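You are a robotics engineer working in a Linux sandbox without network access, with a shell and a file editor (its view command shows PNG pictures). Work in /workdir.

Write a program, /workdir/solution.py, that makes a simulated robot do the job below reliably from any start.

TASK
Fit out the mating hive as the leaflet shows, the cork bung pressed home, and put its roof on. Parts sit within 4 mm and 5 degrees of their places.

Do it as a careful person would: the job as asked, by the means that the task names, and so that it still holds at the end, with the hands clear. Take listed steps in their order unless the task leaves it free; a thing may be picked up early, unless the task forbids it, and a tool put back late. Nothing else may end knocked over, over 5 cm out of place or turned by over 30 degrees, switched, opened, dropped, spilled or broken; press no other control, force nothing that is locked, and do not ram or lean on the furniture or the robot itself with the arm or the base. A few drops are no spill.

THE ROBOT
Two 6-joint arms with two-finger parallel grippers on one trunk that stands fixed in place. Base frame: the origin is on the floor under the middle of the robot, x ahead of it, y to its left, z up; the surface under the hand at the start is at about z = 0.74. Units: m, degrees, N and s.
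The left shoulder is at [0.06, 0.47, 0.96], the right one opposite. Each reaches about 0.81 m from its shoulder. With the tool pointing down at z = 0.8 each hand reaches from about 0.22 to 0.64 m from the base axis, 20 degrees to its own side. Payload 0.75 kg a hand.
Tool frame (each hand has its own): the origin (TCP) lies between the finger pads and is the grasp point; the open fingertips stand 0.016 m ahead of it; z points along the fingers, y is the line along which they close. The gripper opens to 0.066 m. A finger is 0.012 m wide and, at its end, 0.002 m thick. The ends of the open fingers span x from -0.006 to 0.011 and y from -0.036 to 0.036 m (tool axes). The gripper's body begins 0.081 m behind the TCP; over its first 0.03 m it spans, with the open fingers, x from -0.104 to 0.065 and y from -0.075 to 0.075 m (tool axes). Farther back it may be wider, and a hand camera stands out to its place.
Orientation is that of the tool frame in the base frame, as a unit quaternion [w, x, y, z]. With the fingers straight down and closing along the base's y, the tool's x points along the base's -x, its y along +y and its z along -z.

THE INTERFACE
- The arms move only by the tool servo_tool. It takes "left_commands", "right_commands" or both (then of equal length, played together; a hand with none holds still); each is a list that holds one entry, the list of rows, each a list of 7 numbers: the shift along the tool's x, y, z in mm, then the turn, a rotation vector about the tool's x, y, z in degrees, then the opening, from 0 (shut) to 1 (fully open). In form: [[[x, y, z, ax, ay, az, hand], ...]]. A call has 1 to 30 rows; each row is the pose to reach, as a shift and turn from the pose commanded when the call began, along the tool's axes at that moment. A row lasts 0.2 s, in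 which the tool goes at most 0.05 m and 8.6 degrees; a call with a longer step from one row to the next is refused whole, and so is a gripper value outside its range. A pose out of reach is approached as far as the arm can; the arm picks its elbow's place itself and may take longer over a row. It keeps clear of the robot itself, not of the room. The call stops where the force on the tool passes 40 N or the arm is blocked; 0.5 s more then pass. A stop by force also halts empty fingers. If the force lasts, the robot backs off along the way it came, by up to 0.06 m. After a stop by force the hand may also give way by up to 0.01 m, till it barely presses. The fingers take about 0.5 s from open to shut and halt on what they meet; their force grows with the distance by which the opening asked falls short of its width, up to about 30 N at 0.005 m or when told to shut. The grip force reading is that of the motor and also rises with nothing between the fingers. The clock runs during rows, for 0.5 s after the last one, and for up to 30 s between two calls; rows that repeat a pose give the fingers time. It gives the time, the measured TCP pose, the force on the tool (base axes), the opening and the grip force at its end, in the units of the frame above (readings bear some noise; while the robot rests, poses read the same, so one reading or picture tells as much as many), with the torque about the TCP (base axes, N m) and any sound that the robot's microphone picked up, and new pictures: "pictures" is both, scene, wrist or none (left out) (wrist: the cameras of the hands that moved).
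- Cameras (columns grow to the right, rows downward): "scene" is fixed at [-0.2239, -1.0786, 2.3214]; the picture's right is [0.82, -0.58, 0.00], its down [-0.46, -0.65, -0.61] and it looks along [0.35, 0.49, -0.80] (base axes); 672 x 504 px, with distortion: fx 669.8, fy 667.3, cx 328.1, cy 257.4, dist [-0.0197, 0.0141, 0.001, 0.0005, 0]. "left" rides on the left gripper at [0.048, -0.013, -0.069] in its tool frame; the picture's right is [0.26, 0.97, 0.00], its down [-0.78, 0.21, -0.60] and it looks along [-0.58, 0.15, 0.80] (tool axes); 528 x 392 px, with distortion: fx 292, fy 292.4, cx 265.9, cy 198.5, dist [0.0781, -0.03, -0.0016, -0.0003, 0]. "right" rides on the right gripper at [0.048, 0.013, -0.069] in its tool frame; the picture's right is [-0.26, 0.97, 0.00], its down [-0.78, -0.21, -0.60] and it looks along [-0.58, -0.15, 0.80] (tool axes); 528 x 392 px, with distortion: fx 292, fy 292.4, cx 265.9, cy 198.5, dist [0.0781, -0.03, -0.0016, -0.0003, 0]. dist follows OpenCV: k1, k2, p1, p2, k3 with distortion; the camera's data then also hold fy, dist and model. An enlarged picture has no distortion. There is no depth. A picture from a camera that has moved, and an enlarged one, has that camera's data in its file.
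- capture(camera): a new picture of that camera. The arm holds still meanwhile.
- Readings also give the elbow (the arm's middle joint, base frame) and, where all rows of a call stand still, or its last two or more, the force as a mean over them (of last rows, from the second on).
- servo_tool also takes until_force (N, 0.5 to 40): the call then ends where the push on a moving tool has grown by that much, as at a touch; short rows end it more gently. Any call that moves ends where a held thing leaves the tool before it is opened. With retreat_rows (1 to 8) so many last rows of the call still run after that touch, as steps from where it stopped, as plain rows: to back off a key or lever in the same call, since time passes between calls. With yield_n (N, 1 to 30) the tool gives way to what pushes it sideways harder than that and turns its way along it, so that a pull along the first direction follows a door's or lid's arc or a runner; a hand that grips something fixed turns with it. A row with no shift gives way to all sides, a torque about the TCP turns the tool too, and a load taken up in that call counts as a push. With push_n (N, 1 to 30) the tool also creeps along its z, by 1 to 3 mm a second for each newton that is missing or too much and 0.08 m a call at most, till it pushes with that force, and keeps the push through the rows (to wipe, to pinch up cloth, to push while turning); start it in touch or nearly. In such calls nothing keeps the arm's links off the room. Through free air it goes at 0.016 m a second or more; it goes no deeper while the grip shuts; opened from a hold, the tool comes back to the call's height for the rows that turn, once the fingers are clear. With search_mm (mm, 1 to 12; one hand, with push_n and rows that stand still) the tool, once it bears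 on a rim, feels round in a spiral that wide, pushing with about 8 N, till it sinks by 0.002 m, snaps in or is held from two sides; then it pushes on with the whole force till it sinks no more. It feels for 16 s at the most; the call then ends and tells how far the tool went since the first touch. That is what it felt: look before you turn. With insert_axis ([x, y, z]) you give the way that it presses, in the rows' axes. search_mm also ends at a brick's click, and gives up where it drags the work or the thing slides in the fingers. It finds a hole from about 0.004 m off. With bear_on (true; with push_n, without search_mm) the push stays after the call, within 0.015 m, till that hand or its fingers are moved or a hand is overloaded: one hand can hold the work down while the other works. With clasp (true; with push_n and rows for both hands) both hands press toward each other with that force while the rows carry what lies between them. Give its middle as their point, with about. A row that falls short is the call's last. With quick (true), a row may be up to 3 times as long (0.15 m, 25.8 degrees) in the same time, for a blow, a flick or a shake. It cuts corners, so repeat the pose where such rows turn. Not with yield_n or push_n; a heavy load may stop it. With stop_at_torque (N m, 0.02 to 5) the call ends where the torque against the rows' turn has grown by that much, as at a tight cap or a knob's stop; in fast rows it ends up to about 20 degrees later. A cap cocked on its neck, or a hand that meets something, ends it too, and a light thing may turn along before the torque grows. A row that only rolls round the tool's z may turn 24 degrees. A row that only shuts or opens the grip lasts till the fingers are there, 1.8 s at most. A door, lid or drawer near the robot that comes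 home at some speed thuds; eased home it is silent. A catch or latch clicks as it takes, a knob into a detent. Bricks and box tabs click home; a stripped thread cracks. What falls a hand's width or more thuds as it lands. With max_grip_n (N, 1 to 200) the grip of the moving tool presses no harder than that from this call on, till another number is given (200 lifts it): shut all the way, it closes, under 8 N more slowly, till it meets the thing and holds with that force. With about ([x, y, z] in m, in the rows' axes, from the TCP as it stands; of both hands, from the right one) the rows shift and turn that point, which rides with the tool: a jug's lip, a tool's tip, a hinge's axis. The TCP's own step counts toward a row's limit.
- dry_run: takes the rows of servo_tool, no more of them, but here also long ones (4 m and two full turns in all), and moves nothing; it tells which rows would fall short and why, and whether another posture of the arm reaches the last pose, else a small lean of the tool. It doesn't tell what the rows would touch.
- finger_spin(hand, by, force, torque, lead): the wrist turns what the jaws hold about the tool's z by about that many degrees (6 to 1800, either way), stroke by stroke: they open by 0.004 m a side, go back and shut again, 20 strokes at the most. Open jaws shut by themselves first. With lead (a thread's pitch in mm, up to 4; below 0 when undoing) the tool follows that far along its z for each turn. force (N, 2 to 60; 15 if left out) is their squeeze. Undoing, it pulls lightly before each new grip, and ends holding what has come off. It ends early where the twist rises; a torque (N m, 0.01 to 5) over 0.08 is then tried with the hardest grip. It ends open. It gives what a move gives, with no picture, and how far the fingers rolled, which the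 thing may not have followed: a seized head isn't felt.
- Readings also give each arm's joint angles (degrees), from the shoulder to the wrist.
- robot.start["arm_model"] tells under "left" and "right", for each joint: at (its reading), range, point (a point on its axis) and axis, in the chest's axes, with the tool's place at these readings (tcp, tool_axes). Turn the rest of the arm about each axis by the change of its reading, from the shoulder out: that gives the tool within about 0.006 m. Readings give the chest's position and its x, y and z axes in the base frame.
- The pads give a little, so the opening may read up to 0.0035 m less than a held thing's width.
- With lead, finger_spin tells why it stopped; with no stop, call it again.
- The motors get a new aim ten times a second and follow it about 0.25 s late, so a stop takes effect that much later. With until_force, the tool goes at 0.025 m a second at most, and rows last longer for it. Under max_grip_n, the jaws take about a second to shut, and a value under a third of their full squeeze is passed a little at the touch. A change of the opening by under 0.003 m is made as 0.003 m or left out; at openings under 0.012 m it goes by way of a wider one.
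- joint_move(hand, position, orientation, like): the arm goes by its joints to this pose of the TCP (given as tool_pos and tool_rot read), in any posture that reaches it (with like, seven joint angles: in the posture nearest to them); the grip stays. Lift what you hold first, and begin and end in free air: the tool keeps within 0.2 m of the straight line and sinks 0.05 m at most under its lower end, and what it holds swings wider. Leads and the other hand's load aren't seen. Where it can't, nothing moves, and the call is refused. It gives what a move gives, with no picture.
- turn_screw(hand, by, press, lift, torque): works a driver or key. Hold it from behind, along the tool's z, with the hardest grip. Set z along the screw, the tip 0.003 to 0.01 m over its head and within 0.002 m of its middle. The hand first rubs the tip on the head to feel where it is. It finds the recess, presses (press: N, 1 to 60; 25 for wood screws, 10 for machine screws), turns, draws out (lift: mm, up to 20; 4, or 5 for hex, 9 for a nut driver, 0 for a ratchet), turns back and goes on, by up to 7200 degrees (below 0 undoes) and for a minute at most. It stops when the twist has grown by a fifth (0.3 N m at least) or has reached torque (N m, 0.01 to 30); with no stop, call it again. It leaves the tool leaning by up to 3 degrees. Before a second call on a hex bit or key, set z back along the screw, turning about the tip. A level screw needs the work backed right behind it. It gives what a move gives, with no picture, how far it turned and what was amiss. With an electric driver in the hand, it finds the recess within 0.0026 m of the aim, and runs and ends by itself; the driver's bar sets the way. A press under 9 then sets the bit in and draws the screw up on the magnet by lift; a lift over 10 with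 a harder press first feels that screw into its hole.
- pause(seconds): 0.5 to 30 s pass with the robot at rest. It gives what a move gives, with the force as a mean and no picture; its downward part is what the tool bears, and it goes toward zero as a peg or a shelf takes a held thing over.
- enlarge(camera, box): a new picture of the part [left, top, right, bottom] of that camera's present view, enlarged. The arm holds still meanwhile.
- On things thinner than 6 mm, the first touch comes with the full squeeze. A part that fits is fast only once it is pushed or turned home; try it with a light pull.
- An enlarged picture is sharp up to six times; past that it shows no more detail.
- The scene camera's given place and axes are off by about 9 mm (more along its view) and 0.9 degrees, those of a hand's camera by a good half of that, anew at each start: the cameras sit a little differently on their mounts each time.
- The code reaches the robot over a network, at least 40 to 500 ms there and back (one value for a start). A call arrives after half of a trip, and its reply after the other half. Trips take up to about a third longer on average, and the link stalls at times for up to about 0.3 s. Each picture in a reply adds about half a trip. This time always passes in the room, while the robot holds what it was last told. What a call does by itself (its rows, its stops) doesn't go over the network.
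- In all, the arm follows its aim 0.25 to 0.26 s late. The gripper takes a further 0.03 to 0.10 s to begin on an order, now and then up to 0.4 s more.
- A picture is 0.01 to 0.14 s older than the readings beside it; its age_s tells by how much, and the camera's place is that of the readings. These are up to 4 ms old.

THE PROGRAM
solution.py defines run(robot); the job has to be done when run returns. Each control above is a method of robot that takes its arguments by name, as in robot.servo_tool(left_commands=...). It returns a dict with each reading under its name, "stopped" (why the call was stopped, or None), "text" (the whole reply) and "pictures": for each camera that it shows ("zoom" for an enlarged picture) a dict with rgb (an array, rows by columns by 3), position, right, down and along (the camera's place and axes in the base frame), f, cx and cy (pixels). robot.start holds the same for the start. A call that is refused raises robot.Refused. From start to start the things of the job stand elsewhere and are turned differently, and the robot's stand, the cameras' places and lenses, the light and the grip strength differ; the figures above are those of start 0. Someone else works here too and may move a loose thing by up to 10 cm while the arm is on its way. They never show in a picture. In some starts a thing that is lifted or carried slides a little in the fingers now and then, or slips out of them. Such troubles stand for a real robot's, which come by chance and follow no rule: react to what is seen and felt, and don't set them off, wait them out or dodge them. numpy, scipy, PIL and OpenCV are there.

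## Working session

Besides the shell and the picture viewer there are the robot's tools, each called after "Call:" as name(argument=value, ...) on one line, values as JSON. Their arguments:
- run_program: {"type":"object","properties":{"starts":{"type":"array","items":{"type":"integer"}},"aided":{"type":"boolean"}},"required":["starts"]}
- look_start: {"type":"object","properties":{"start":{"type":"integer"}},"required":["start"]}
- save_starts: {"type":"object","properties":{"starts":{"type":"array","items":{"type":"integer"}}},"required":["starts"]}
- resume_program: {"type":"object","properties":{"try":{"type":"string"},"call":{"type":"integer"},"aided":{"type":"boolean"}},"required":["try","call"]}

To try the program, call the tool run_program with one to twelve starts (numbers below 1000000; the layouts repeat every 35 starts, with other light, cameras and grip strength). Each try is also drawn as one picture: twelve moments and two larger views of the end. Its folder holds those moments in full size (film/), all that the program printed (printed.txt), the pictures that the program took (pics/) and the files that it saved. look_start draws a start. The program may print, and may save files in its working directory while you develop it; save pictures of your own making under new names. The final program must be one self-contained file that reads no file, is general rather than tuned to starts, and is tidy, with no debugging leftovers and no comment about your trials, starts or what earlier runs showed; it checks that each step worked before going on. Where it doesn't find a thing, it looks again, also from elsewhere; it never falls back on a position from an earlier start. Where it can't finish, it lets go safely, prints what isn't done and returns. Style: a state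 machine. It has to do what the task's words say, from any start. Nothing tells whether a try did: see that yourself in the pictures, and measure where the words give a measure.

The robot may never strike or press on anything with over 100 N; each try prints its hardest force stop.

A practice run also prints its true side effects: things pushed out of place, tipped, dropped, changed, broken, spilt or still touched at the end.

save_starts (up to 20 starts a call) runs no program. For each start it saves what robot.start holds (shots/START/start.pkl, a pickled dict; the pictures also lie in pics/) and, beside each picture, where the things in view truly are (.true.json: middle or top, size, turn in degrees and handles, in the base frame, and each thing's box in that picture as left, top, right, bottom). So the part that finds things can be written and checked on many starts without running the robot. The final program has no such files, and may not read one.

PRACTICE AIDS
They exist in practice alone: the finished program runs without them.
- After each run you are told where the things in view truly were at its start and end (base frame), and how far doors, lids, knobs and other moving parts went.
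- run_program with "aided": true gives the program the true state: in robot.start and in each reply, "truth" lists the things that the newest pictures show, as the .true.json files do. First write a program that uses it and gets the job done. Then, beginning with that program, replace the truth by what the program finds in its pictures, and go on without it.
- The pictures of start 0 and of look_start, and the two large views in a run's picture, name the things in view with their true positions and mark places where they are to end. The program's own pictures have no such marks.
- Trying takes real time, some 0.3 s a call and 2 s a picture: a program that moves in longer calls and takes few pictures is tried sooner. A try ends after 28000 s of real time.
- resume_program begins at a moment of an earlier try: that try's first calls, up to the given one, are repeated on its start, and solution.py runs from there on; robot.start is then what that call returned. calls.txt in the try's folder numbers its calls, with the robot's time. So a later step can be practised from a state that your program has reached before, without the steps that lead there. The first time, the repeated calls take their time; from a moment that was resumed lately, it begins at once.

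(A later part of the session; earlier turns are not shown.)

```bash
cd /workdir && cat src/j_job.py
```

```text
# -------------------------------------------------------------------------------------------- job

class Lost(Exception):
    """A thing is not where it was believed to be."""


class Job:
    """The state machine. Each state is a method that returns the next state."""
    TROUBLES, LEGS = 25, 12         # how many are borne in all, and for one step
    NUDGES = (0, 0), (0, 0), (1, 0), (-1, 0), (0, 1), (0, -1), (0, 0)

    def __init__(self, robot):
        self.cell = Cell(robot)
        self.eyes, self.planner = Eyes(self.cell), Planner(self.cell)
        self.finder, self.stager = Finder(self.cell, self.eyes), Stager(self.cell, self.planner)
        self.thing = self.goals = self.legs = self.site = self.trouble = self.failure = None
        self.haunts, self.troubles, self.attempts = [], 0, 0

    def run(self):
        state = self.survey
        while state:
            try:
                state = state()
            except (Lost, Stuck, Stopped, self.cell.robot.Refused) as trouble:
                self.trouble, self.troubles = trouble, self.troubles + 1
                state = self.recover if self.troubles < self.TROUBLES + 5 else self.report

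    # -- deciding

    def survey(self):
        self.finder.survey()
        return self.choose

    def choose(self):
        """Take up the next step, or first get the box to where the steps can be done."""
        cell = self.cell
        if self.failure or len(cell.fitted) == len(STEPS):
            return self.finish
        missing = [thing.name for thing in self.finder.missing() if thing is not cell.block]
        if missing:
            return self.give_up('not found: ' + ', '.join(missing))
        self.thing, site = cell.task()
        self.goals, self.haunts = [site], []
        better = self.stager.better_place()
        if better:
            place, blockers = better
            if not blockers:
                self.thing, self.goals = cell.box, [Site(None, place, ())]
            elif len(cell.fitted) > 2 or not self.planner.plan(self.thing, self.goals)[1]:
                track = [(cell.box.shape, T) for T in self.stager.track(place)]
                self.thing, self.goals = blockers[0], self.planner.free_spots(blockers[0], track)
        return self.plan

    def plan(self):
        thing = self.thing
        self.legs = (self.stager.drag(self.goals[0].pose) if thing is self.cell.box else self.planner.plan(thing, self.goals))[1]
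        if thing.holder:
            return self.carry if self.legs else self.shelve
        return self.reach if self.legs else self.give_up(f'no way to move the {thing.name}')

    def shelve(self):
        """Put what is in the hand down somewhere; if it can't be set down properly, then just as it is held."""
        thing, planner = self.thing, self.planner
        self.goals = planner.berths(thing) + planner.free_spots(thing)
        self.legs = planner.plan(thing, self.goals)[1]
        if not self.legs:
            self.goals = planner.free_spots(thing, rests=[pose(rotation=thing.pose[:3, :3])])
            self.legs = planner.plan(thing, self.goals)[1]
        return self.carry if self.legs else self.report

    # -- taking

    def reach(self):
        thing, (arm, grip, _) = self.thing, self.legs[0]
        bodies = self.cell.room + self.cell.bodies(thing) + (arm.other.bodies() if thing.holder else [])
        cost = self.planner.postures(arm, thing, [grip], thing.whereabouts, bodies, True)[:, 0]
        arm.grip = grip._replace(tool=thing.kind.symmetry[cost.argmin()] @ grip.tool)
        expected = thing.pose @ arm.grip.tool
        self.cell.travel(arm, shift(z=HOVER) @ expected)
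        if not self.eyes.look(arm.side, thing, *thing.bases[::-1]) or thing.bases and thing.bases[-1].missed:
            raise Lost(thing)
        distance, angle = apart(expected, thing.pose @ arm.grip.tool)
        return self.grasp if distance < 12 and angle < 8 or thing.holder else self.plan

    def grasp(self):
        thing, arm = self.thing, self.legs[0].arm
        self.attempts += 1
        if self.attempts > self.LEGS and not self.failure:
            return self.give_up(f'the {thing.name} does not get to its place')
        opening = self.cell.widest_opening(arm, thing.pose @ arm.grip.tool, arm.grip.width)
        arm.glide(shift(z=22) @ thing.pose @ arm.grip.tool, jaws=opening)
        if self.eyes.look(arm.side, thing) is False:
            raise Lost(thing)
        T = thing.pose @ arm.grip.tool
        arm.settle(shift(z=22) @ T, 1.5)
        arm.glide(T, 8)
        arm.settle(T, 0.9, 4)
        arm.set_jaws(0)
        if not arm.has(arm.grip):
            arm.set_jaws(opening)
            raise Lost(thing)
        return self.drag if thing is self.cell.box else self.lift

    def lift(self):
        thing, arm = self.thing, self.legs[0].arm
        giver, origin, T = thing.holder, thing.whereabouts, arm.tool.pose
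        thing.hold(arm, arm.grip)
        arm.held = thing
        if giver:
            giver.held = None
            giver.set_jaws(giver.grip.width + 2 * ROOM)
            giver.glide(shift(z=HOVER) @ giver.tool.pose)
        else:
            self.haunts = [origin]
            arm.glide(shift(z=12) @ T, 6, free=False)
            arm.glide(shift(z=max(origin.rise, HOVER)) @ T)
        self.check_hold(arm)
        distance, angle = apart(inv(thing.local) @ PINCH, arm.grip.tool @ PINCH)
        return self.carry if distance < 4 and angle < 5 else self.plan

    def check_hold(self, arm):
        if not arm.has(arm.grip) or self.eyes.look(arm.side, arm.held) is False:
            raise Lost(arm.held)

    def drag(self):
        arm, grip, self.site = self.legs[0]
        self.thing.hold(arm, arm.grip)
        arm.held = self.thing
        arm.glide(self.tool_at(0), 10, free=False)
        self.site = Site(None, settled(self.thing, self.thing.pose), ())
        return self.release

    # -- bringing

    def tool_at(self, height, nudge=(0, 0)):
        """The tool's pose with the held thing this high over its site. Over its rails, the slide keeps off the wall."""
        aside = -5 * (self.thing.name == 'slide' and self.site.base is self.cell.box and height > self.site.gates[-1] + 5)
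        return shift(z=height) @ self.site.pose @ shift(*nudge) @ shift(y=aside) @ inv(self.thing.local)

    def carry(self):
        thing, (arm, _, site) = self.thing, self.legs[0]
        if site.gates is None:
            self.cell.travel(arm, site.pose @ inv(thing.local))
            thing.loosen(thing.play(1))
            self.check_hold(arm)
            self.legs.pop(0)
            return self.reach
        bodies = self.cell.room + self.cell.bodies(thing)
        cost = self.planner.postures(arm, thing, [present_grip(thing)], site, bodies, False)[:, 0]
        if np.isinf(cost.min()):
            raise Stuck(f'the {thing.name} cannot be put down as it is held')
        self.site = site._replace(local=site.local @ thing.kind.symmetry[cost.argmin()])
        self.cell.travel(arm, self.tool_at(site.rise + 5))
        thing.loosen(thing.play(1))
        self.haunts = [self.site] + self.haunts[-1:]
        if site.gates:
            poses = [shift(z=gate + 3) @ self.site.pose for gate in site.gates]
            _, T = self.eyes.vantage(arm.other, thing, poses, arm.bodies(arm.solve(self.tool_at(0))))
            if T is not None:
                self.cell.travel(arm.other, T)
        return self.insert

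    def watch(self, arm):
        """Look at the held thing and its site from both hands."""
        bases, seen, missed = self.site.bases[::-1], [], []
        for side in (arm.other.side, arm.side):
            seen.append(self.eyes.look(side, self.thing, *bases))
            missed.append(bases and bases[0].missed)
        if not arm.has(arm.grip) or not any(seen):
            raise Lost(self.thing)
        if all(missed):
            raise Lost(bases[0])

    def align(self, arm, height, nudge):
        for _ in range(4):
            arm.settle(self.tool_at(height, nudge), 1.5, 2)
            self.watch(arm)
            error = arm.miss(self.tool_at(height, nudge))
            arm.settle(self.tool_at(height, nudge))
            if error < 2.5:
                return

    def height(self):
        return height_over(self.thing, self.site)

    def lower(self, arm, height, nudge=(0, 0)):
        """Go down to this height in stages, unless the thing is held up on the way."""
        start = self.height()
        for stage in np.linspace(start, height, 2 + int(max(start - height, 0) / 32))[1:]:
            arm.glide(self.tool_at(stage, nudge), 6, free=False)
            if self.height() > max(stage, 0) + 5:
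                return

    def enter(self, arm, gate, below, nudge):
        """Try to take the thing through a gate and on down to the height below. Its own weight does the last bit."""
        self.align(arm, gate + 3.5, nudge)
        self.lower(arm, max(gate - 7, -1.5), nudge)
        if self.thing.name == 'cork' and self.height() < gate - 0.5:
            any(arm.push(force) for force in (12, 20, 30))
        self.thing.loosen(self.thing.play(1))
        self.watch(arm)
        if self.height() > gate - 2.5:
            return False
        if below < gate - 9:
            self.lower(arm, below)
        return self.height() < (1.8 if self.thing.name == 'cork' else max(below + 5, 10))

    def insert(self):
        arm, gates = self.thing.holder, self.site.gates
        if not gates:
            self.watch(arm)
            arm.glide(self.tool_at(6))
            arm.settle(self.tool_at(6), 1.5, 3)
            self.lower(arm, -1.5)
        for gate, below in zip(gates, [gate + 6 for gate in gates[1:]] + [-1.5]):
            if not any(self.enter(arm, gate, below, nudge) for nudge in self.NUDGES):
                raise Stuck(f'the {self.thing.name} does not go in')
        return self.release

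    def release(self):
        thing, arm = self.thing, self.thing.holder
        arm.set_jaws(arm.grip.width + 2 * SLACK + 1)
        arm.held = None
        thing.rest(self.site, 4 if thing is self.cell.box else 1.5)
        T = arm.tool.pose
        arm.glide(shift(z=15) @ T, 6, free=False)
        arm.glide(shift(z=HOVER) @ T)
        arm.set_jaws(OPEN)
        return self.verify

    def verify(self):
        """See where the thing has come to rest, and count the step as done if that is its place."""
        thing, arm, site = self.thing, self.legs[0].arm, self.site
        seen = [self.eyes.look(side, thing, *site.bases[::-1]) for side in (arm.side, arm.other.side)[:1 + bool(site.gates)]]
        if not any(seen):
            raise Lost(thing)
        if len(self.legs) > 1:
            return self.plan
        if thing in self.cell.parts and not self.failure and self.cell.task()[0] is thing and site.base is self.cell.task()[1].base:
            if not seated(thing, site):
                return self.plan
            self.cell.fitted.append(thing)
            self.attempts = 0
        return self.choose

    # -- troubles

    def recover(self):
        """Draw the hands back from whatever they were doing, and go on from what is known."""
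        for arm in self.cell.arms:
            thing = arm.held
            if thing is self.cell.box:
                arm.set_jaws(arm.grip.width + 2 * ROOM)
                arm.held = None
                thing.rest(Site(None, settled(thing, thing.pose), ()), 4)
            elif thing and not arm.has(arm.grip):
                arm.held = None
                thing.forget()
            if arm.tool.pose[2, 3] < BENCH + 200:
                with suppress(Stopped):
                    arm.glide(shift(z=HOVER) @ arm.tool.pose, 8, free=False)
        if self.troubles > self.TROUBLES and not self.failure:
            return self.give_up('too many troubles')
        if isinstance(self.trouble, Lost) or not self.thing.known:
            return self.seek
        return self.plan if self.thing.holder else self.choose

    def seek(self):
        """Find a lost thing: in the hand, where it last stood or was to go, or anywhere on the bench."""
        thing = self.trouble.args[0] if isinstance(self.trouble, Lost) else self.thing
        near = thing.pose[:3, 3]
        if thing.holder:
            thing.loosen(thing.play(6))
            self.eyes.inspect(thing)
            return self.plan
        for site in [thing.site] if thing.site else self.haunts:
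            thing.rest(site, 3)
            if self.eyes.inspect(thing) and not (thing.bases and thing.bases[-1].missed):
                return self.plan if self.thing.holder else self.choose
        root = (thing.bases or [thing])[-1]
        (thing if root is not thing and self.eyes.inspect(root) else root).forget()
        self.finder.search(near)
        return self.plan if self.thing.holder and not self.finder.missing() else self.choose

    def give_up(self, reason):
        self.failure = self.failure or reason
        return self.shelve if self.thing and self.thing.holder else self.finish

    def finish(self):
        for arm in self.cell.arms:
            self.cell.park(arm)
        return self.report

    def report(self):
        left = [step[0] for step in STEPS[len(self.cell.fitted):]]
        print(f'Not done: {", ".join(left)} ({self.failure or self.trouble}).' if left else 'The hive is fitted out and roofed.')


def height_over(thing, site):
    """How far the corner of a thing that rides highest is over its place at the site."""
    return (apply(thing.pose, thing.shape.corners) - apply(site.pose, thing.shape.corners))[:, 2].max()


def seated(thing, site):
    """Whether a thing sits well within the task's bounds, with no corner riding up on anything."""
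    distance, angle = apart(site.pose @ shift(*thing.shape.middle), thing.pose @ shift(*thing.shape.middle))
    return distance < 3.3 and angle < 4 and height_over(thing, site) < 3


def run(robot):
    Job(robot).run()
```

```bash
cd /workdir && cat dev/hooks.py dev/truth.py dev/fake.py sm.py lg.sh ll.sh build.py; nproc; free -g
```

```text
# ======== development hooks (not part of the final program)
import pickle, time, traceback
np.set_printoptions(precision=1, suppress=True, linewidth=200)
LOG, PICS, TRUTH, DEV = [], [], {}, {}
def log(*a):
    LOG.append('%4d %6.1f ' % (DEV.get('calls', 0), DEV.get('time', 0)) + ' '.join(str(x) for x in a))
def deg6(t): return np.r_[t[:3], np.degrees(t[3:])]
class Spy:
    def __init__(self, robot):
        self._r, self.start, self.Refused = robot, robot.start, robot.Refused
        self.note(robot.start)
    def note(self, r):
        if r.get('truth'):
            DEV['truth'] = r['truth']; DEV.setdefault('history', []).append((DEV.get('calls', 0), r['truth']))
            names = {t['name'] for t in r['truth']}
            for n in names: TRUTH[n] = [t for t in r['truth'] if t['name'] == n] + [t for t in TRUTH.get(n, [])[sum(t['name'] == n for t in r['truth']):]]
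        DEV['time'] = r.get('time_s', DEV.get('time', 0)); DEV['reply'] = r
        if 'left_tool_pos' in r: DEV['move'] = r
    def __getattr__(self, name):
        def call(**k):
            DEV['calls'] = DEV.get('calls', 0) + 1
            r = getattr(self._r, name)(**k); self.note(r)
            if r.get('stopped'): log('STOPPED', name, r['stopped'])
            for line in str(r.get('text', '')).splitlines():
                if any(w in line.lower() for w in ('sound', 'heard', 'short', 'slid', 'left the')): log('TEXT', line[:200])
            return r
        return call
def truth_error(thing):
    c = [true_pose(t) for t in DEV.get('truth', []) if NAMES.get(t['name']) == thing.name]
    if not c: return ''
    m = lambda T: apply(T, CENTRE[thing.name])[0]
    T = min(c, key=lambda T: norm(m(T) - m(thing.pose)))
    t = [t for t in DEV['truth'] if NAMES.get(t['name']) == thing.name and np.allclose(true_pose(t), T)][0]
    return 'vs truth %s tilt %s/%.0f' % (m(thing.pose) - m(T), t['tilt'], np.degrees(np.arccos(np.clip(thing.pose[2, 2], -1, 1))))
def overlay(view, items, label):
    if not PICS or PICS[-1]['view'] is not view:
        if PICS: PICS[-1]['view'] = None
        PICS.append(dict(view=view, jpg=cv2.imencode('.jpg', np.ascontiguousarray(view.rgb[..., ::-1]).astype(np.uint8), [1, 93])[1], focal=view.focal, centre=view.centre, dots=[], label=[], call=DEV.get('calls'), fits=[]))
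    PICS[-1]['dots'] += items; PICS[-1]['label'].append(label)
_follow, _match = Eyes.follow, View.match
def match(self, shape, M, covariance, bodies):
    m = _match(self, shape, M, covariance, bodies); DEV.setdefault('scores', []).append('%.2f/%.0f' % (m.score, surprise(M, m.pose, covariance)) if m else '-'); DEV['match'] = m
    return m
def follow(self, name, view, thing):
    cam = self.cameras[name]; before = thing.seen_from(cam)[0]; doubt = thing.doubt(cam); DEV['scores'] = []
    r = _follow(self, name, view, thing); M = thing.seen_from(cam)[0]
    index = view.samples(thing.shape, M, self.screens(name, thing))
    overlay(view, [(view.pixels(apply(M, thing.shape.points[index])).astype(np.float16), r)], '%s %s' % (thing.name, DEV['scores']))
    PICS[-1]['fits'].append(dict(name=thing.name, before=before, after=M, doubt=doubt, camera=name, C=cam.pose, result=r, others=[(t.name, t.pose) for t in self.cell.things if t.known and t is not thing], arms=[(a.q, a.opening, a.tool.pose) for a in self.cell.arms]))
    log('  pic', len(PICS) - 1, name, thing.name, r, *DEV['scores'], 'len %.0f' % thing.shape.lengths[index].sum(), 'moved', deg6(log6(inv(before) @ M)), truth_error(thing))
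    return r
Eyes.follow, View.match = follow, match
def traced(cls, name, text=None):
    f = getattr(cls, name)
    def g(self, *a, **k):
        t = time.process_time(); r = f(self, *a, **k)
        if text: log(text(self, r, *a), '(%.1fs)' % (time.process_time() - t) if time.process_time() - t > 2 else '')
        return r
    g.__name__ = name; setattr(cls, name, g)
def lean(g): return np.degrees(np.arccos(-g.tool[2, 2]))
def show(legs):
    f = lambda l: '%s%d>%s' % (l.arm.side[0].upper(), round(lean(l.grip)), 'air' if l.site.gates is None else l.site.base.name if l.site.base else '(%d,%d)' % tuple(l.site.local[:2, 3]))
    return ' '.join(map(f, legs)) if legs else 'NONE'
traced(Planner, 'plan', lambda s, r, thing, goals: 'PLAN %s %.1f %s' % (thing.name, r[0], show(r[1])))
traced(Arm, 'settle', lambda s, r, T, *a: '    settle %s miss %.1f' % (s.side, s.miss(T)))
traced(Arm, 'swing', lambda s, r, p, *a: '    swing %s off %s' % (s.side, s.q - p[-1]))
traced(Arm, 'set_jaws', lambda s, r, o, *a: '    jaws %s %.0f -> %.1f force %s' % (s.side, o, s.opening, DEV['move'][s.side + '_finger_force']))
traced(Eyes, 'calibrate', lambda s, r, arm: 'calibrate %s %s %s %s' % (arm.side, arm.calibrated, DEV['scores'][-3:], deg6(log6(inv(arm.mount) @ arm.camera.local))))
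traced(Job, 'lower', lambda s, r, arm, h, *a: '  lower %.1f height %.1f at %s' % (h, s.height(), deg6(log6(inv(s.site.pose) @ s.thing.pose))))
traced(Job, 'enter', lambda s, r, arm, g, *a: '  gate %.1f %s height %.1f at %s' % (g, r, s.height(), deg6(log6(inv(s.site.pose) @ s.thing.pose))))
traced(Job, 'check_hold', lambda s, r, arm: '  in hand %s' % deg6(log6(inv(PINCH) @ arm.held.local @ arm.grip.tool @ PINCH)))
traced(Stager, 'better_place', lambda s, r: 'STAGE %s' % ((r[0][:2, 3], [t.name for t in r[1]]) if r else None,))
traced(Arm, 'push', lambda s, r, f: '  push %s at %s force %s' % (f, deg6(log6(inv(DEV['job'].site.pose) @ DEV['job'].thing.pose)), DEV['move'][s.side + '_wrist_force']) )
def true_off(thing, site):
    if not site.base: return ''
    root = site.bases[-1]; rel = inv(root.pose) @ site.pose
    R = [true_pose(t) for t in TRUTH.get({v: k for k, v in NAMES.items()}[root.name], [])]
    c = [t for t in DEV.get('truth', []) if NAMES.get(t['name']) == thing.name]
    if not R or not c: return ''
    R = min((R[0] @ h for h in HALF_TURN), key=lambda R: apart(R, root.pose)[1]); want = apply(R @ rel, CENTRE[thing.name])[0]
    t = min(c, key=lambda t: norm(np.array(t['centre']) * 1000 - want)); W = R @ rel
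    return 'TRUE %s tilt %s yaw %.0f' % ((np.array(t['centre']) * 1000 - want) @ R[:3, :3], t['tilt'], (t['yaw'] - np.degrees(np.arctan2(W[1, 0], W[0, 0])) + 90) % 180 - 90)
traced(Job, 'verify', lambda s, r: 'RELEASED %s off %s %s' % (s.thing.name, deg6(log6(inv(s.site.pose) @ s.thing.pose)), true_off(s.thing, s.site)))
Thing.__repr__ = lambda s: s.name
_try_at, _spot = Finder.try_at, Finder.spot
def try_at(self, name, view, shape, T, size):
    r = _try_at(self, name, view, shape, T, size)
    if r[1] and (size < 2 or r[1].score > 0.45):
        ok = r[1].score > self.SURE.get(DEV['sought'].name, 0.5)
        overlay(view, [(view.pixels(apply(r[1].pose, shape.points[view.samples(shape, r[1].pose, self.eyes.screens(name))])).astype(np.float16), ok)], '%s %.2f' % (DEV['sought'].name[:5], r[1].score))
        if size < 2: log('  pic', len(PICS) - 1, name, 'try', DEV['sought'].name, '%.2f %.2f' % (r[0], r[1].score), apply(self.eyes.cameras[name].pose @ r[1].pose, shape.middle)[0])
    return r
def spot(self, name, chart, thing, lenience):
    DEV['sought'] = thing; r = _spot(self, name, chart, thing, lenience)
    if r: log('FOUND', thing.name, thing.pose[:3, 3], truth_error(thing))
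    return r
Finder.try_at, Finder.spot = try_at, spot
traced(Finder, 'look_down', lambda s, r, *a: 'look_down %s missing %s' % (np.array(a), s.missing()))
def stated(name):
    f = getattr(Job, name)
    def g(self, *a):
        log('==', name, self.thing.name if self.thing else '', *a, repr(self.trouble)[:150] if name == 'recover' else ''); return f(self, *a)
    setattr(Job, name, g)
for _n in ('reach', 'grasp', 'drag', 'carry', 'insert', 'shelve', 'release', 'recover', 'seek', 'give_up', 'finish'): stated(_n)
def run(robot):
    job = None
    try:
        job = Job(Spy(robot)); DEV['job'] = job
        DEV.get('main', Job.run)(job)
    except BaseException:
        log(traceback.format_exc()); print(traceback.format_exc()[-300:])
    finally:
        for p in PICS: p['view'] = None
        open('log.txt', 'w').write('\n'.join(LOG)); pickle.dump(dict(pics=PICS, data=DEV.get('data'), history=DEV.get('history')), open('log.pkl', 'wb'))
        print('fitted', len(job.cell.fitted) if job else None, 'troubles', job.troubles if job else None, 'calls', DEV.get('calls'), 'cpu %.0f' % time.process_time())
NAMES={'hive box':'box','frame stand':'stand','syrup feeder':'feeder','feeder float':'float','entrance slide':'slide','crown board':'crown board','queen cage':'cage','hive roof':'roof','cork bung':'cork','slotted block':'block','comb frame':'frame','queen excluder':'excluder'}
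CENTRE={'box':(0,-15,65.25),'stand':(0,0,62.25),'feeder':(0,0,22),'float':(0,0,18),'slide':(0,-13,42),'crown board':(0,0,11.9),'cage':(0,0,33.5),'roof':(0,0,31),'cork':(0,0,10.8),'block':(0,0,17.5),'frame':(0,0,-50.15),'excluder':(0,0,-54.5)}
def true_pose(t):
    n=NAMES[t['name']]; tilt=t['tilt']
    if n=='slide' and tilt==90: tilt=-90
    return shift(*np.array(t['centre'])*1000)@turn('z',t['yaw'])@turn('x',tilt if tilt and abs(tilt)>20 else 0)@shift(*-np.array(CENTRE[n],float))
from util import *
import types
LAY=pickle.load(open('/workdir/dev/layouts.pkl','rb'))
def populate(cell,truth):
    for t in sorted(truth,key=lambda t:t['name']!='frame stand'):
        n=NAMES[t['name']]; T=true_pose(t)
        free=[x for x in cell.things if x.name==n and not x.known]
        if not free or any(x.name==n and x.known and norm(x.pose[:3,3]-T[:3,3])<15 for x in cell.things): continue
        if n in('frame','excluder') and cell.stand.known: free[0].rest(Site(cell.stand,inv(cell.stand.pose)@T,(111,13)),1)
        else: free[0].rest(Site(None,T,()),1)
    cell.bound_room()
def make(s):
    robot=types.SimpleNamespace(start=pickle.load(open(f'/workdir/shots/{s}/start.pkl','rb')))
    cell=Cell(robot); truth=list(LAY[s]); names=[t['name'] for t in truth]
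    if 'frame stand' not in names: truth.append(dict(name='frame stand',centre=[.5,.22,.802],yaw=-90,tilt=0))
    populate(cell,truth)
    for k,x in enumerate([t for t in cell.things if t.name in('frame','excluder')]):
        if not x.known:
            for sl in STAND_SLOTS[::1 if x.name=='frame' else -1]:
                if all(norm(y.local[:3,3]-(sl,0,BAR_TOP))>15 for y in cell.things if y.parent is cell.stand): x.rest(Site(cell.stand,shift(sl,0,BAR_TOP),(111,13)),1); break
    for x in cell.things:
        if not x.known:
            for X,Y in [(370,-470),(400,-420),(350,-560),(410,-560),(330,-400),(330,-640),(330,-250),(330,-120),(450,-350),(330,-480),(340,-540),(420,-640),(400,-760)]:
                T=shift(X,Y,BENCH)@turn('z',-90)
                if clearance(apply(T,x.shape.probes),0.,cell.bodies())>12: x.rest(Site(None,T,()),1); break
    return cell
def lean(g): return np.degrees(np.arccos(-g.tool[2,2]))
def show(legs):
    if not legs: return 'NONE'
    f=lambda l:'%s%d>%s'%(l.arm.side[0].upper(),round(lean(l.grip)),'air' if l.site.gates is None else l.site.base.name if l.site.base else '(%d,%d)'%tuple(l.site.local[:2,3]))
    return ' '.join(map(f,legs))
#!/usr/bin/env python3
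"""sm.py 015 [starts] : compact summary of each start's log"""
import sys,glob,re,numpy as np
for d in sorted(glob.glob('/workdir/runs/%s_start*'%sys.argv[1]),key=lambda d:int(d.split('start')[-1])):
    n=d.split('start')[-1]
    if len(sys.argv)>2 and n not in sys.argv[2:]: continue
    out=[];fails=0
    for l in open(d+'/log.txt'):
        c=l[:4].strip()
        if ' gate ' in l and 'False' in l: fails+=1
        m=re.search(r'RELEASED (\S+).*? off \[(.*?)\](?: TRUE \[(.*?)\] tilt (\S+) yaw (\S+))?',l)
        if m:
            o=np.array(m[2].split(),float); s=m[1][:4]+('*%d'%fails if fails else ''); fails=0
            t=np.array(m[3].split(),float) if m[3] else None
            if np.linalg.norm(o[:3])>2.5 or np.linalg.norm(o[3:])>2.5 or t is not None and np.linalg.norm(t)>2.5: s+='@%s(%.1f,%.0fd|%s)'%(c,np.linalg.norm(o[:3]),np.linalg.norm(o[3:]),'%.1f'%np.linalg.norm(t) if t is not None else '')
            out.append(s)
        m=re.search(r'== (recover|give_up|shelve) (.*)',l)
        if m: out.append('<%s %s%s>'%(c,m[1][0].upper()+' '+m[2][:60].strip(),'*%d'%fails if fails else '')); fails=0
        if 'Traceback' in l: out.append('CRASH')
        if 'STOPPED' in l or 'TEXT' in l and 'snap' not in l: out.append('[%s %s]'%(c,l[12:70].strip()))
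    res=[]
    for o in out:
        k=re.sub(r'\d+','',o)
        if res and res[-1][0]==k and (o[0]=='<' or res[-1][2]>2): res[-1][2]+=1
        elif res and res[-1][0]==k: res[-1][1]+=' '+o; res[-1][2]+=1
        else: res.append([k,o,1])
    print(n+':',' '.join(r[1]+(' x%d'%r[2] if r[2]>3 or r[2]>1 and r[1][0]=='<' else '') for r in res))
#!/bin/bash
# lg.sh RUN [from to] : key events
grep -v "^ *[0-9]* *[0-9.]*   \(  settle\|  swing\|  jaws\|pic\)" runs/$1/log.txt | grep -v "STAGE None\|== reach\|== grasp\|== carry\|== release" | awk -v a=${2:-0} -v b=${3:-99999} '$1>=a && $1<=b' | uniq | cut -c1-${W:-170}
#!/bin/bash
awk -v a=$2 -v b=$3 '$1>=a && $1<=b' runs/$1/log.txt | cut -c1-${W:-170}
"""build.py [hooks files...] : src/*.py (+hooks) -> solution.py ; always also dev/hive.py (no hooks)"""
import sys,glob
src=''.join(open(f).read() for f in sorted(glob.glob('/workdir/src/[a-z]_*.py')))
open('/workdir/dev/hive.py','w').write(src)
if len(sys.argv)>1:
    extra=''.join('\n\n'+open(f).read() for f in sys.argv[1:] if f!='final')
    open('/workdir/solution.py','w').write(src+extra)
    print('solution.py',(src+extra).count('\n'),'lines')
2
               total        used        free      shared  buff/cache   available
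Mem:               3           0           3           0           0           3
Swap:              0           0           0
```

```bash
cd /workdir && cat dev/k1.py dev/k2.py; sed -n 70,80p src/b_parts.py; cat dev/study5.py
```

```text
from util import *
OUT={}
for d in sorted(glob.glob('/workdir/runs/015_start*'))+sorted(glob.glob('/workdir/runs/013_start*')):
    L=pickle.load(open(d+'/log.pkl','rb')); H=dict(L['history']); n=d.split('/')[-1]
    for p in L['pics']:
        tr=H.get(p['call'])
        if not tr: continue
        for f in p['fits']:
            if not f['result'] or f['camera']=='scene' or f['name'] not in('box','stand','roof','crown board','feeder','block'): continue
            c=[t for t in tr if NAMES.get(t['name'])==f['name']]
            if not c or c[0]['tilt']: continue
            k=f['camera']=='right'; q,op,tool=f['arms'][k]
            B=f['C']@f['after']
            if B[2,3]>742 or f['name']!='box' and op<60: continue
            T=min((true_pose(c[0])@h for h in HALF_TURN),key=lambda T:apart(T,B)[1]); T[2,3]=740
            OUT.setdefault((n,f['camera']),[]).append(dict(q=q,tool=T@inv(B)@tool,name=f['name'],call=p['call'],dist=norm(f['after'][:3,3]),thing=T,M=inv(tool)@B))
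pickle.dump(OUT,open('/tmp/k1.pkl','wb'))
for (n,side),D in OUT.items():
    sh=shift(60,470 if side=='left' else -470,960)
    E=np.array([log6(inv(sh@joint_frames(d['q'])[-1])@d['tool']) for d in D]); W=np.array([(d['tool']-sh@joint_frames(d['q'])[-1])[:3,3] for d in D])
    print(n[3:],side[0],len(D),'tool mm',E[:,:3].mean(0).round(0),E[:,:3].std(0).round(0),'deg',np.degrees(E[:,3:].mean(0)).round(1),np.degrees(E[:,3:].std(0)).round(1),'world',W.mean(0).round(0),W.std(0).round(0))
from util import *
from scipy.optimize import minimize
OUT=pickle.load(open('/tmp/k1.pkl','rb'))
GROUPS=['j1','j2','j3','j4','j5','j6','w2','w3','w4','w5','w6','s1','s2','s3','s4','s5','s6','flt','flr','bt','br','len','tipr']
def design(d,sh):
    fr=joint_frames(d['q']); T=fr[-1]
    J=np.radians([adjoint(inv(T)@f)[:,3+a] for f,a in zip(fr,(2,1,1,2,1,2))]).T; w=weight_on_joints(fr); cols=[]
    for j in range(6): cols.append((j,J[:,j]))
    for j in range(1,6): cols.append((5+j,J[:,j]*w[j]))
    for j in range(6): cols+= [(11+j,J[:,j]*np.sin(np.radians(d['q'][j]))),(11+j,J[:,j]*np.cos(np.radians(d['q'][j])))]
    I=np.eye(6); r=np.pi/180
    for k in range(3): cols+=[(17,I[:,k]),(18,I[:,3+k]*r),(19,adjoint(inv(T))[:,k]),(20,adjoint(inv(T))[:,3+k]*r)]
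    for f in (fr[1],fr[2]): cols.append((21,adjoint(inv(T)@f)[:,2]))
    W=adjoint(pose(rotation=T[:3,:3].T))
    for k in range(3): cols.append((22,W[:,3+k]*r))
    return np.array([g for g,_ in cols]),np.array([c for _,c in cols]).T
DATA={}
for key,D in OUT.items():
    if key[0] in('013_start5',): continue
    sh=shift(60,470 if key[1]=='left' else -470,960); keep=[]
    for d in D[::-1]:
        if d['name'] in('box','stand','roof','crown board') and all(np.abs(d['q']-e['q']).max()>10 or e['name']!=d['name'] for e in keep): keep.append(d)
    keep=keep[:22]; ys=[];As=[];S=[];N=[]
    for d in keep:
        F=sh@joint_frames(d['q'])[-1]; g,A=design(d,sh); Ad=adjoint(inv(d['M']))
        ys.append(Ad@log6(inv(F)@d['tool'])); As.append(Ad@A); S.append(Ad)
    same=np.array([[a['name']==b['name'] and apart(a['thing'],b['thing'])[0]<.5 for a in keep] for b in keep]); post=np.array([[np.abs(a['q']-b['q']).max()<.5 for a in keep] for b in keep])
    S=np.vstack(S)
    DATA[key]=(np.concatenate(ys),np.vstack(As),np.kron(same,spread(.35,(0,0,.3))),S,np.kron(post,np.ones((6,6))),len(keep))
def cov(x,key):
    y,A,K0,S,post,n=DATA[key]; s=np.exp(x)
    return (A*s[g]**2)@A.T+K0+S@spread(s[-4],s[-3])@S.T*post+np.kron(np.eye(n),spread(s[-2],s[-1]))
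def nll(x,robust=True):
    tot=0
    for key in DATA:
        y=DATA[key][0]; K=cov(x,key); L=np.linalg.cholesky(K); z=np.linalg.solve(L,y); n=len(y); nu=8
        tot+=np.log(np.diag(L)).sum()+(nu+n)/2*np.log(1+z@z/nu)
    return tot
if __name__=='__main__':
    print(len(DATA),sum(d[-1] for d in DATA.values()))
    x0=np.log(np.r_[np.full(len(GROUPS),.5),.5,.15,.5,.2])
    r=minimize(nll,x0,method='L-BFGS-B',bounds=[(-4,3)]*len(x0),options=dict(maxiter=40))
    print(r.fun,dict(zip(GROUPS+['swayt','swayr','nt','nr'],np.exp(r.x).round(2))))
    np.save('/tmp/k2.npy',r.x)
    for key in DATA:
        y,A=DATA[key][:2]; K=cov(r.x,key); a=np.linalg.solve(K,y); th=np.exp(r.x)[g]**2*(A.T@a)
        print(key[0][9:],key[1][0],'chi %.1f'%(y@a/len(y)),th[:11].round(1))
              (cuboid(-1, 1, -43.3, 43.3, -94.9, -11.2), 'wax')]
    return Shape(solids + [(cuboid(-5.6, 5.6, s * 43.3, s * 48.7, -94.9, -11.2), 'wood') for s in (-1, 1)])


def catalogue():
    leans = (-45, -35, -24, -12, 0, 12, 24, 35, 45)
    one_way = (0, 12, 24, 35, 45, 55)
    bar = [grip for y in (0, -25, 25) for grip in grips((0, y, -4), 90, 15.8, leans, abs(y) / 40)]
    walls = [(x, 63.5 * s, 0) for x in (-62, -28, 6, 48, 75) for s in (-1, 1)] + [(102 * s, y, 90) for y in (-35, 0, 35) for s in (-1, 1)]
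    wall = [grip for x, y, heading in walls for grip in grips((x, y, 118), heading, 12, (-45, -24, 0, 24, 45))]
    slots = [('stand', shift(x, 0, BAR_TOP), STAND_GATES) for x in STAND_SLOTS]
from fake import *
h=pickle.load(open('/workdir/runs/013_start7/log.pkl','rb'))['history']
T={}
for c,t in h:
    for x in t: T[x['name']]=x
print(T['queen cage'],T['slotted block'])
cell=make(7); P=Planner(cell); cage=cell.parts[10]
cell.block.local=true_pose(T['slotted block']); cage.local=true_pose(T['queen cage']); cell.box.local=true_pose(T['hive box'])
for k in range(10): t,site=cell.task(); t.rest(site,1); cell.fitted.append(t)
t0=time.time(); c,legs=P.plan(cage,[cell.task()[1]]); print(cage.pose[:3,3],cage.pose[:3,2],cell.block.pose[:3,3],'%.1f'%c,show(legs),'%.1fs'%(time.time()-t0))
print(P.table(cage,cage.kind.grips,cage.whereabouts).reshape(2,-1))
```

```bash
cd /workdir/dev && time python3 k2.py 2>&1 | tail -45
```

```text
34 553
-4622.322481521659 {'j1': np.float64(0.44), 'j2': np.float64(0.29), 'j3': np.float64(0.18), 'j4': np.float64(1.44), 'j5': np.float64(0.84), 'j6': np.float64(1.41), 'w2': np.float64(0.02), 'w3': np.float64(0.08), 'w4': np.float64(0.14), 'w5': np.float64(0.12), 'w6': np.float64(0.05), 's1': np.float64(0.05), 's2': np.float64(0.03), 's3': np.float64(0.05), 's4': np.float64(0.02), 's5': np.float64(0.02), 's6': np.float64(0.02), 'flt': np.float64(1.28), 'flr': np.float64(0.1), 'bt': np.float64(2.31), 'br': np.float64(0.24), 'len': np.float64(0.46), 'tipr': np.float64(0.05), 'swayt': np.float64(0.02), 'swayr': np.float64(0.05), 'nt': np.float64(0.24), 'nr': np.float64(0.08)}
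70 l chi 1.8 [ 0.3 -0.1 -0.3 -1.3 -0.5 -0.4  0.  -0.   0.2  0.1 -0. ]
70 r chi 1.7 [-0.4  0.1 -0.2  0.7 -0.  -2.2  0.  -0.1 -0.2  0.1  0. ]
71 l chi 1.6 [ 0.6 -0.1  0.1 -2.5  0.1  1.3 -0.   0.  -0.   0.1 -0. ]
71 r chi 2.9 [ 0.2  0.4  0.1 -1.3 -2.4 -1.3 -0.  -0.1  0.1  0.1 -0. ]
72 l chi 5.3 [-1.2  0.1 -0.2  1.8  0.5  1.  -0.  -0.  -0.2  0.  -0. ]
72 r chi 47.5 [-0.7  0.7  0.6  0.3 -4.1 -4.6 -0.   0.1  0.4 -0.2  0. ]
73 l chi 1.3 [ 0.1 -0.4 -0.3 -0.7 -0.3  0.2 -0.   0.   0.2  0.1  0. ]
73 r chi 4.7 [-0.4 -0.8 -0.1  1.1  1.   0.6 -0.  -0.  -0.3  0.  -0. ]
74 l chi 11.6 [ 0.6 -0.9 -0.1 -2.7  2.  -1.6 -0.  -0.   0.4 -0.   0. ]
74 r chi 7.0 [ 0.2 -0.2 -0.  -1.2 -0.8 -0.7  0.  -0.   0.  -0.   0. ]
75 l chi 0.8 [-0.1  0.3  0.1  0.3 -1.   2.8  0.   0.   0.1 -0.1  0. ]
75 r chi 2.3 [ 1.2  0.4 -0.2 -4.6 -1.6  0.5  0.  -0.1  0.1  0.1  0. ]
76 l chi 1.2 [ 0.1  0.1  0.3 -0.6  1.9 -1.3 -0.   0.1  0.1 -0.  -0. ]
76 r chi 44.8 [-0.9 -0.  -0.2 -0.8 -0.2  2.7  0.  -0.  -0.   0.   0. ]
77 l chi 0.9 [ 0.6  0.1 -0.  -1.9 -0.2  2.3  0.  -0.  -0.   0.1  0. ]
77 r chi 1.2 [ 0.6  0.4 -0.1 -2.5 -1.1  0.1  0.  -0.  -0.1  0.1  0. ]
78 l chi 0.5 [ 0.3  0.1  0.1 -1.5 -0.2 -2.6  0.  -0.  -0.   0.  -0. ]
78 r chi 1.5 [-0.6  0.1 -0.1  1.9 -0.9 -1.   0.  -0.  -0.1  0.2 -0. ]
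79 l chi 1.8 [ 0.2  0.1  0.1 -1.2  1.4  1.5 -0.   0.   0.1  0.1  0. ]
79 r chi 3.2 [-0.3 -0.   0.1  1.1 -0.5 -0.3 -0.  -0.   0.2  0.1 -0. ]
80 l chi 1.0 [ 0.4 -0.1 -0.2 -1.7 -0.6 -0.8 -0.  -0.   0.1  0.   0. ]
80 r chi 2.1 [-0.5  0.9  0.1  1.8 -0.  -1.   0.  -0.  -0.   0.   0. ]
81 l chi 1.0 [-0.2  0.2 -0.1  0.8 -2.3 -1.2  0.   0.   0.2  0.1  0. ]
81 r chi 1.7 [ 0.3  0.4 -0.1 -1.3  2.1  2.   0.  -0.   0.   0.1  0. ]
10 l chi 3.3 [ 0.5 -0.1 -0.1 -1.8 -0.5 -1.1  0.  -0.   0.4  0.2  0. ]
10 r chi 2.2 [-0.6  0.9  0.   1.8  0.1 -1.4  0.  -0.1 -0.   0.1  0. ]
3 l chi 0.9 [ 0.2 -0.  -0.3 -0.7 -0.2  0.3 -0.  -0.1  0.1  0.2  0. ]
3 r chi 1.8 [-0.4 -0.2  0.1  1.1  0.9  0.7 -0.   0.   0.1  0.2  0. ]
43 l chi 1.3 [ 0.6  0.1 -0.  -1.8 -0.  -2.5  0.   0.   0.   0.   0. ]
43 r chi 3.8 [-0.6  0.6  0.1  2.  -1.1 -1.1  0.  -0.   0.4  0.1  0. ]
53 l chi 0.6 [-0.7 -0.2 -0.1  2.6 -0.8 -0.  -0.  -0.   0.1  0.1  0. ]
53 r chi 1.1 [-0.5 -0.5 -0.3  2.6 -1.2 -4.1 -0.  -0.   0.2  0.1 -0. ]
7 l chi 2.7 [ 0.3  0.5  0.1 -2.1 -0.5  3.   0.   0.   0.1  0.   0. ]
7 r chi 2.8 [ 0.4  0.7 -0.5 -2.6 -0.9  0.   0.  -0.   0.1  0.2 -0. ]
real	0m31.176s
user	0m55.327s
sys	0m1.837s
```

```bash
cd /workdir && ./sm.py 015
```

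```text
70: feed*1 floa floa@184(3.3,0d|2.9) excl fram*1 fram fram slid@462(2.6,2d|1.4) <567 R slide Stuck('the slide does not go in')*7> slid crow <637 G cork no way to move the cork>
71: feed floa floa slid box excl <266 R frame Stuck('no free way for the left arm')> fram fram fram slid@472(2.6,1d|1.3) slid crow crow cork cage roof@694(3.2,0d|6.3) roof@746(3.3,0d|6.2) roof@798(3.4,0d|6.3) x12 <1255 G roof the roof does not get to its place>
72: feed@72(4.7,3d|1.5) feed*1@140(5.1,4d|1.9) feed*2@243(9.3,2d|1.5) feed*2@310(11.7,1d|2.4) x5 feed@490(4.5,3d|1.5) feed@527(5.3,2d|1.5) feed@561(8.0,1d|1.6) x4 feed*1@665(3.9,3d|2.6) feed@717(5.1,3d|2.3) <719 G feeder the feeder does not get to its place>
73: <32 R feeder Lost(feeder)> feed*1 floa@123(2.6,0d|2.7) floa@165(2.5,0d|2.0) excl fram fram*2 fram slid crow crow*1 cork <626 R cage Stuck('no free way for the right arm')> x25 <627 G cage too many troubles>
74: <53 G feeder no way to move the feeder>
75: feed floa floa excl fram fram fram slid@437(1.0,3d|1.3) slid crow crow cork cage roof@660(3.4,1d|6.2) roof@705(3.5,0d|6.3) roof*1@769(3.6,0d|6.2) roof@815(3.4,0d|6.2) roof@868(3.6,0d|6.2) roof@919(3.7,0d|6.4) roof*1@974(3.2,0d|6.4) roof@1035(3.5,0d|6.6) roof@1079(3.9,0d|6.7) roof@1123(2.9,0d|6.9) x5
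76: feed <80 R float Lost(float)> floa floa@155(2.1,0d|2.5) <158 R excluder Lost(excluder)> <203 G excluder not found: excluder>
77: feed floa box floa excl fram fram fram slid slid crow@431(0.6,0d|2.8) crow*3 cork cage roof@622(3.3,0d|6.6) roof@673(3.4,0d|6.5) roof@713(2.6,0d|6.3)
78: feed floa floa excl fram fram fram <389 G slide no way to move the slide>
79: feed floa floa@141(2.6,0d|2.6) cork box excl fram fram fram x4 slid slid crow crow cork cage roof@671(3.1,0d|6.2)
80: cork box feed floa floa excl fram fram fram slid@409(1.1,4d|1.6) slid <482 R slide Lost(slide)> slid crow cork cage@646(1.8,1d|3.0) cage roof@739(3.5,0d|6.7) roof@830(3.2,0d|6.4)
81: feed cork cage box feed floa@195(2.3,0d|2.5) floa excl fram fram fram slid slid slid <666 R crown board Stuck('the crown board does not go in')*7> crow crow cork cage roof@824(2.9,0d|6.3) roof@907(2.7,0d|6.3) [921 STOPPED servo_tool stopped in row 5 (right hand): the held] [921 TEXT stopped in row 5 (right hand): the held thing left th] <921 R roof Stopped('stopped in row 5 (right hand): the held thing> [934 STOPPED servo_tool stopped in row 6 (right hand): the held] [934 TEXT stopped in row 6 (right hand): the held thing left th] <934 R roof Stopped('stopped in row 6 (right hand): the held thing> roof@994(3.1,0d|6.5)
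```

```bash
cd /workdir && W=200 ./ll.sh 015_start72 0 75 | grep -v "settle\|swing\|jaws\| try " | head -90
```

```text
   3    7.4 calibrate right True ['0.80/3', '0.80/1', '0.80/1'] [ 0.8 -1.4 -3.7 -0.   0.   0.1] 
   5    7.4 FOUND roof [ 628.1 -551.4  740. ] vs truth [14.1 -4.4  0. ] tilt 0/0
   6    7.4 FOUND block [ 416.4 -549.5  740.2] vs truth [11.3  5.5  0.7] tilt 0/0
   7    7.4 FOUND slide [ 635.8 -281.1  744. ] vs truth [15.1  5.1  1.2] tilt 71/71
   7    7.4 look_down [ 520 -620  440    0    0] missing [box, stand, crown board, feeder, cage, float, float, cork] (16.5s)
   9   31.2 calibrate left True ['0.79/3', '0.79/5', '0.79/9'] [-2.2 -4.6  8.9  0.   0.1 -0.2] 
  10   31.2   pic 6 left block None len 0 moved [0. 0. 0. 0. 0. 0.] vs truth [11.1  5.4  0.7] tilt 0/0
  10   31.2   pic 6 left roof None len 0 moved [0. 0. 0. 0. 0. 0.] vs truth [12.9  3.7 -0.1] tilt 0/0
  11   31.2 FOUND crown board [444.1 307.  740. ] vs truth [ 3.1 -0.  -0.1] tilt 0/0
  12   31.2 look_down [520 400 440   0   0] missing [box, stand, feeder, cage, float, float, cork] (12.7s)
  14   48.2   pic 9 left block None len 0 moved [0. 0. 0. 0. 0. 0.] vs truth [11.1  5.4  0.7] tilt 0/0
  14   48.2   pic 9 left crown board True 0.65/3 0.65/2 len 1229 moved [ 4.2 -3.1 -3.6  0.2 -0.3 -0. ] vs truth [ 2.6  4.2 -0.1] tilt 0/0
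  14   48.2   pic 9 left roof None len 0 moved [0. 0. 0. 0. 0. 0.] vs truth [12.9  3.7 -0.1] tilt 0/0
  15   48.2 FOUND stand [430.3  80.6 740.1] vs truth [6.2 4.4 0.3] tilt 0/0
  16   48.2 FOUND cork [ 368.  -103.2  740. ] vs truth [ 8.   4.8 -0.2] tilt 0/0
  16   48.2 look_down [520 130 440   0   0] missing [box, feeder, cage, float, float] (13.9s)
  18   65.9   pic 13 right stand True 0.43/3 0.43/2 len 464 moved [ -2.9 -28.2   0.4   0.    0.   -0.4] vs truth [-6.5 -3.7  0.3] tilt 0/0
  18   65.9   pic 13 right block True 0.66/2 0.66/1 len 1341 moved [ 0.5 -4.5  0.2 -0.2 -0.2 -0.1] vs truth [11.5 -6.6  0.7] tilt 0/0
  18   65.9   pic 13 right crown board None len 0 moved [0. 0. 0. 0. 0. 0.] vs truth [-3.9 -4.5 -0.2] tilt 0/0
  18   65.9   pic 13 right roof True 0.76/6 0.75/0 len 902 moved [-1.3  1.2 -1.3  0.  -0.2 -0.1] vs truth [20.4 -5.4 -0.2] tilt 0/0
  19   65.9 FOUND box [ 551.5 -158.9  740.1] vs truth [23.2 -0.3  0.3] tilt 0/0
  20   65.9 FOUND feeder [ 361.7 -335.3  740. ] vs truth [21.6 -0.3  0. ] tilt 0/0
  21   65.9 FOUND float [ 462.  -365.2  740.1] vs truth [21.  -1.1  0.1] tilt 0/0
  22   65.9 FOUND float [ 449.  -446.4  740.1] vs truth [21.  -1.3  0.1] tilt 0/0
  22   65.9 look_down [ 520 -370  440    0    0] missing [cage] (11.8s)
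  24   82.2   pic 21 right box True 0.59/1 0.59/0 len 4935 moved [-0.  -0.5 -1.1 -0.  -0.1 -0. ] vs truth [22.   0.4  0.3] tilt 0/0
  24   82.2   pic 21 right stand False 0.05/2 0.13/9 len 1941 moved [0. 0. 0. 0. 0. 0.] vs truth [-10.   -2.    0.3] tilt 0/0
  24   82.2   pic 21 right block None len 0 moved [0. 0. 0. 0. 0. 0.] 
  24   82.2   pic 21 right feeder True 0.60/2 0.60/0 len 982 moved [ 0.9 -0.2 -0.1 -0.  -0.  -0.1] vs truth [20.6 -0.1 -0. ] tilt 0/0
  24   82.2   pic 21 right crown board None len 103 moved [0. 0. 0. 0. 0. 0.] vs truth [-9.1 -1.5 -0.2] tilt 0/0
  24   82.2   pic 21 right roof True 0.61/1 0.61/0 len 410 moved [-0.3  0.5  0.2 -0.  -0.  -0. ] vs truth [21.3 -0.6 -0.3] tilt 0/0
  25   82.2 FOUND cage [ 405.8 -236.4  740. ] vs truth [21.8  0.8  0.5] tilt 0/0
  25   82.2 look_down [ 520 -120  440    0    0] missing [] (3.9s)
  27   89.0   pic 23 left box False 0.29/1 0.30/7 len 1580 moved [0. 0. 0. 0. 0. 0.] vs truth [21.6  1.3  0.3] tilt 0/0
  27   89.0   pic 23 left block None len 0 moved [0. 0. 0. 0. 0. 0.] 
  27   89.0   pic 23 left feeder None len 0 moved [0. 0. 0. 0. 0. 0.] vs truth [20.8  0.8 -0. ] tilt 0/0
  27   89.0   pic 23 left crown board True 0.65/1 0.65/1 len 1364 moved [-0.3 -0.7 -0.4  0.1  0.   0. ] vs truth [-9.4 -0.1 -0.2] tilt 0/0
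  27   89.0   pic 23 left roof None len 0 moved [0. 0. 0. 0. 0. 0.] vs truth [21.4 -0.3 -0.3] tilt 0/0
  28   89.0 FOUND stand [413.4  75.2 740. ] vs truth [-10.7  -0.9   0.3] tilt 0/0
  28   89.0 look_down [413.4  75.2 440.    0.    0. ] missing [] (6.3s)
  29   89.0 PLAN feeder 0.0 R0>box 
  29   89.0 PLAN feeder 0.7 R24>box 
  29   89.0 PLAN feeder 0.0 R0>box 
  29   89.0 PLAN feeder 0.0 R0>box 
  29   89.0 PLAN feeder 0.2 R12>box 
  29   89.0 PLAN feeder 0.0 R0>box 
  29   89.0 PLAN feeder 0.0 R0>box 
  29   89.0 STAGE None (22.3s)
  29   89.0 PLAN feeder 0.0 R0>box 
  29   89.0 == reach feeder 
  32  128.5   pic 25 right feeder True 0.61/4 0.61/3 len 1198 moved [-0.5  0.6 -1.6  0.9  0.1 -0.2] vs truth [20.8  1.4 -0.1] tilt 0/0
  32  128.5 == grasp feeder 
  34  131.1   pic 26 right feeder True 0.60/0 0.60/0 len 1007 moved [ 0.2 -0.   0.1  0.1 -0.  -0. ] vs truth [20.8  1.4 -0.1] tilt 0/0
  43  144.3   pic 27 right feeder True 0.55/2 0.55/0 len 796 moved [ 0.5 -0.2  1.1 -0.  -0.1 -0.1] vs truth [20.6  0.7 -1.1] tilt 1/1
  43  144.3   in hand [-0.5 -0.1 -1.1 -0.  -0.1  0.1] 
  43  144.3 == carry feeder 
  46  162.2 == insert feeder 
  49  165.2   pic 28 left box False 0.33/10 0.35/6 len 2134 moved [0. 0. 0. 0. 0. 0.] vs truth [21.7  2.1  0.3] tilt 0/0
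  49  165.2   pic 28 left feeder False 0.47/31 0.48/20 len 993 moved [0. 0. 0. 0. 0. 0.] vs truth [19.4 -2.5 -0.4] tilt 1/0
  50  165.2   pic 29 right box True 0.59/7 0.59/3 len 1380 moved [ 2.9 -4.  -0.  -0.8 -0.2 -0.2] vs truth [21.7  3.2  0.3] tilt 0/0
  50  165.2   pic 29 right feeder True 0.59/0 0.59/0 len 794 moved [ 0.2  0.1  0.3  0.2 -0.1 -0. ] vs truth [21.4  3.1  0.1] tilt 1/1
  59  179.6   pic 30 left box False 0.35/10 0.38/17 len 2081 moved [0. 0. 0. 0. 0. 0.] vs truth [21.7  3.2  0.3] tilt 0/0
  59  179.6   pic 30 left feeder False 0.37/12 0.50/25 len 996 moved [0. 0. 0. 0. 0. 0.] vs truth [21.3  1.2 -0.2] tilt 1/0
  60  179.6   pic 31 right box True 0.63/1 0.63/1 len 1201 moved [-0.  -0.1 -0.3 -0.1 -0.   0. ] vs truth [21.8  3.2  0.3] tilt 0/0
  60  179.6   pic 31 right feeder True 0.59/0 0.59/0 len 799 moved [ 0.1 -0.   0.1 -0.1 -0.1  0. ] vs truth [21.   2.8  0.1] tilt 1/0
  62  185.9   lower 40.5 height 39.9 at [ 1.5  0.  39.6 -0.3  0.   0.1] 
  63  185.9   pic 32 left box False 0.36/13 0.38/15 len 2045 moved [0. 0. 0. 0. 0. 0.] vs truth [21.8  3.2  0.3] tilt 0/0
  63  185.9   pic 32 left feeder True 0.40/14 0.51/28 len 859 moved [  4.1 -22.7  -3.   -0.3   0.6   0. ] vs truth [21.7  8.3  2.4] tilt 1/1
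  64  185.9   pic 33 right box True 0.62/1 0.62/0 len 1053 moved [ 0.  -0.3  0.1 -0.  -0.   0. ] vs truth [24.3  5.8  0.3] tilt 0/0
  64  185.9   pic 33 right feeder True 0.59/22 0.53/4 len 843 moved [ 3.9  0.7 -1.4  0.4  0.4 -1.3] vs truth [21.8  6.3  1.3] tilt 1/2
  66  192.7   lower -1.5 height 2.9 at [ 0.6 -0.1  2.7  0.2  0.   0. ] 
  66  192.7   gate 47.5 True height 2.9 at [ 0.6 -0.1  2.7  0.2  0.   0. ] (7.2s)
  66  192.7 == release feeder 
  71  199.4   pic 34 right box True 0.68/2 0.68/0 len 1778 moved [0.  0.7 0.2 0.1 0.  0. ] vs truth [23.5  6.   0.3] tilt 0/0
  71  199.4   pic 34 right feeder True 0.58/0 0.64/4 len 1117 moved [ 1.   1.   5.3 -0.  -2.7 -0.6] vs truth [23.5  5.1  4.8] tilt 0/3
  72  199.4   pic 35 left box True 0.51/8 0.53/3 len 2024 moved [ 2.1  0.  -2.   0.1  0.  -0.1] vs truth [22.9  5.7  0.3] tilt 0/0
  72  199.4   pic 35 left feeder True 0.53/14 0.71/7 len 742 moved [-0.6  0.6 -1.3  0.2  0.1  0.3] vs truth [23.   5.5  4. ] tilt 0/3
  72  199.4 RELEASED feeder off [ 0.7  1.   4.5  0.2 -2.7 -0.4] TRUE [-0.9  0.7  1. ] tilt 0 yaw 0 (2.3s)
  72  199.4 PLAN feeder 0.0 R0>box 
  72  199.4 == reach feeder 
  74  204.0   pic 36 right box True 0.68/3 0.68/1 len 1898 moved [-0.2  0.  -0.3  0.   0.   0.1] vs truth [22.8  5.9  0.3] tilt 0/0
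  74  204.0   pic 36 right feeder True 0.64/3 0.64/0 len 1175 moved [ 0.3 -0.1  0.2 -0.1 -0.1 -0.1] vs truth [22.9  5.3  4.2] tilt 0/3
  74  204.0 == grasp feeder 
```

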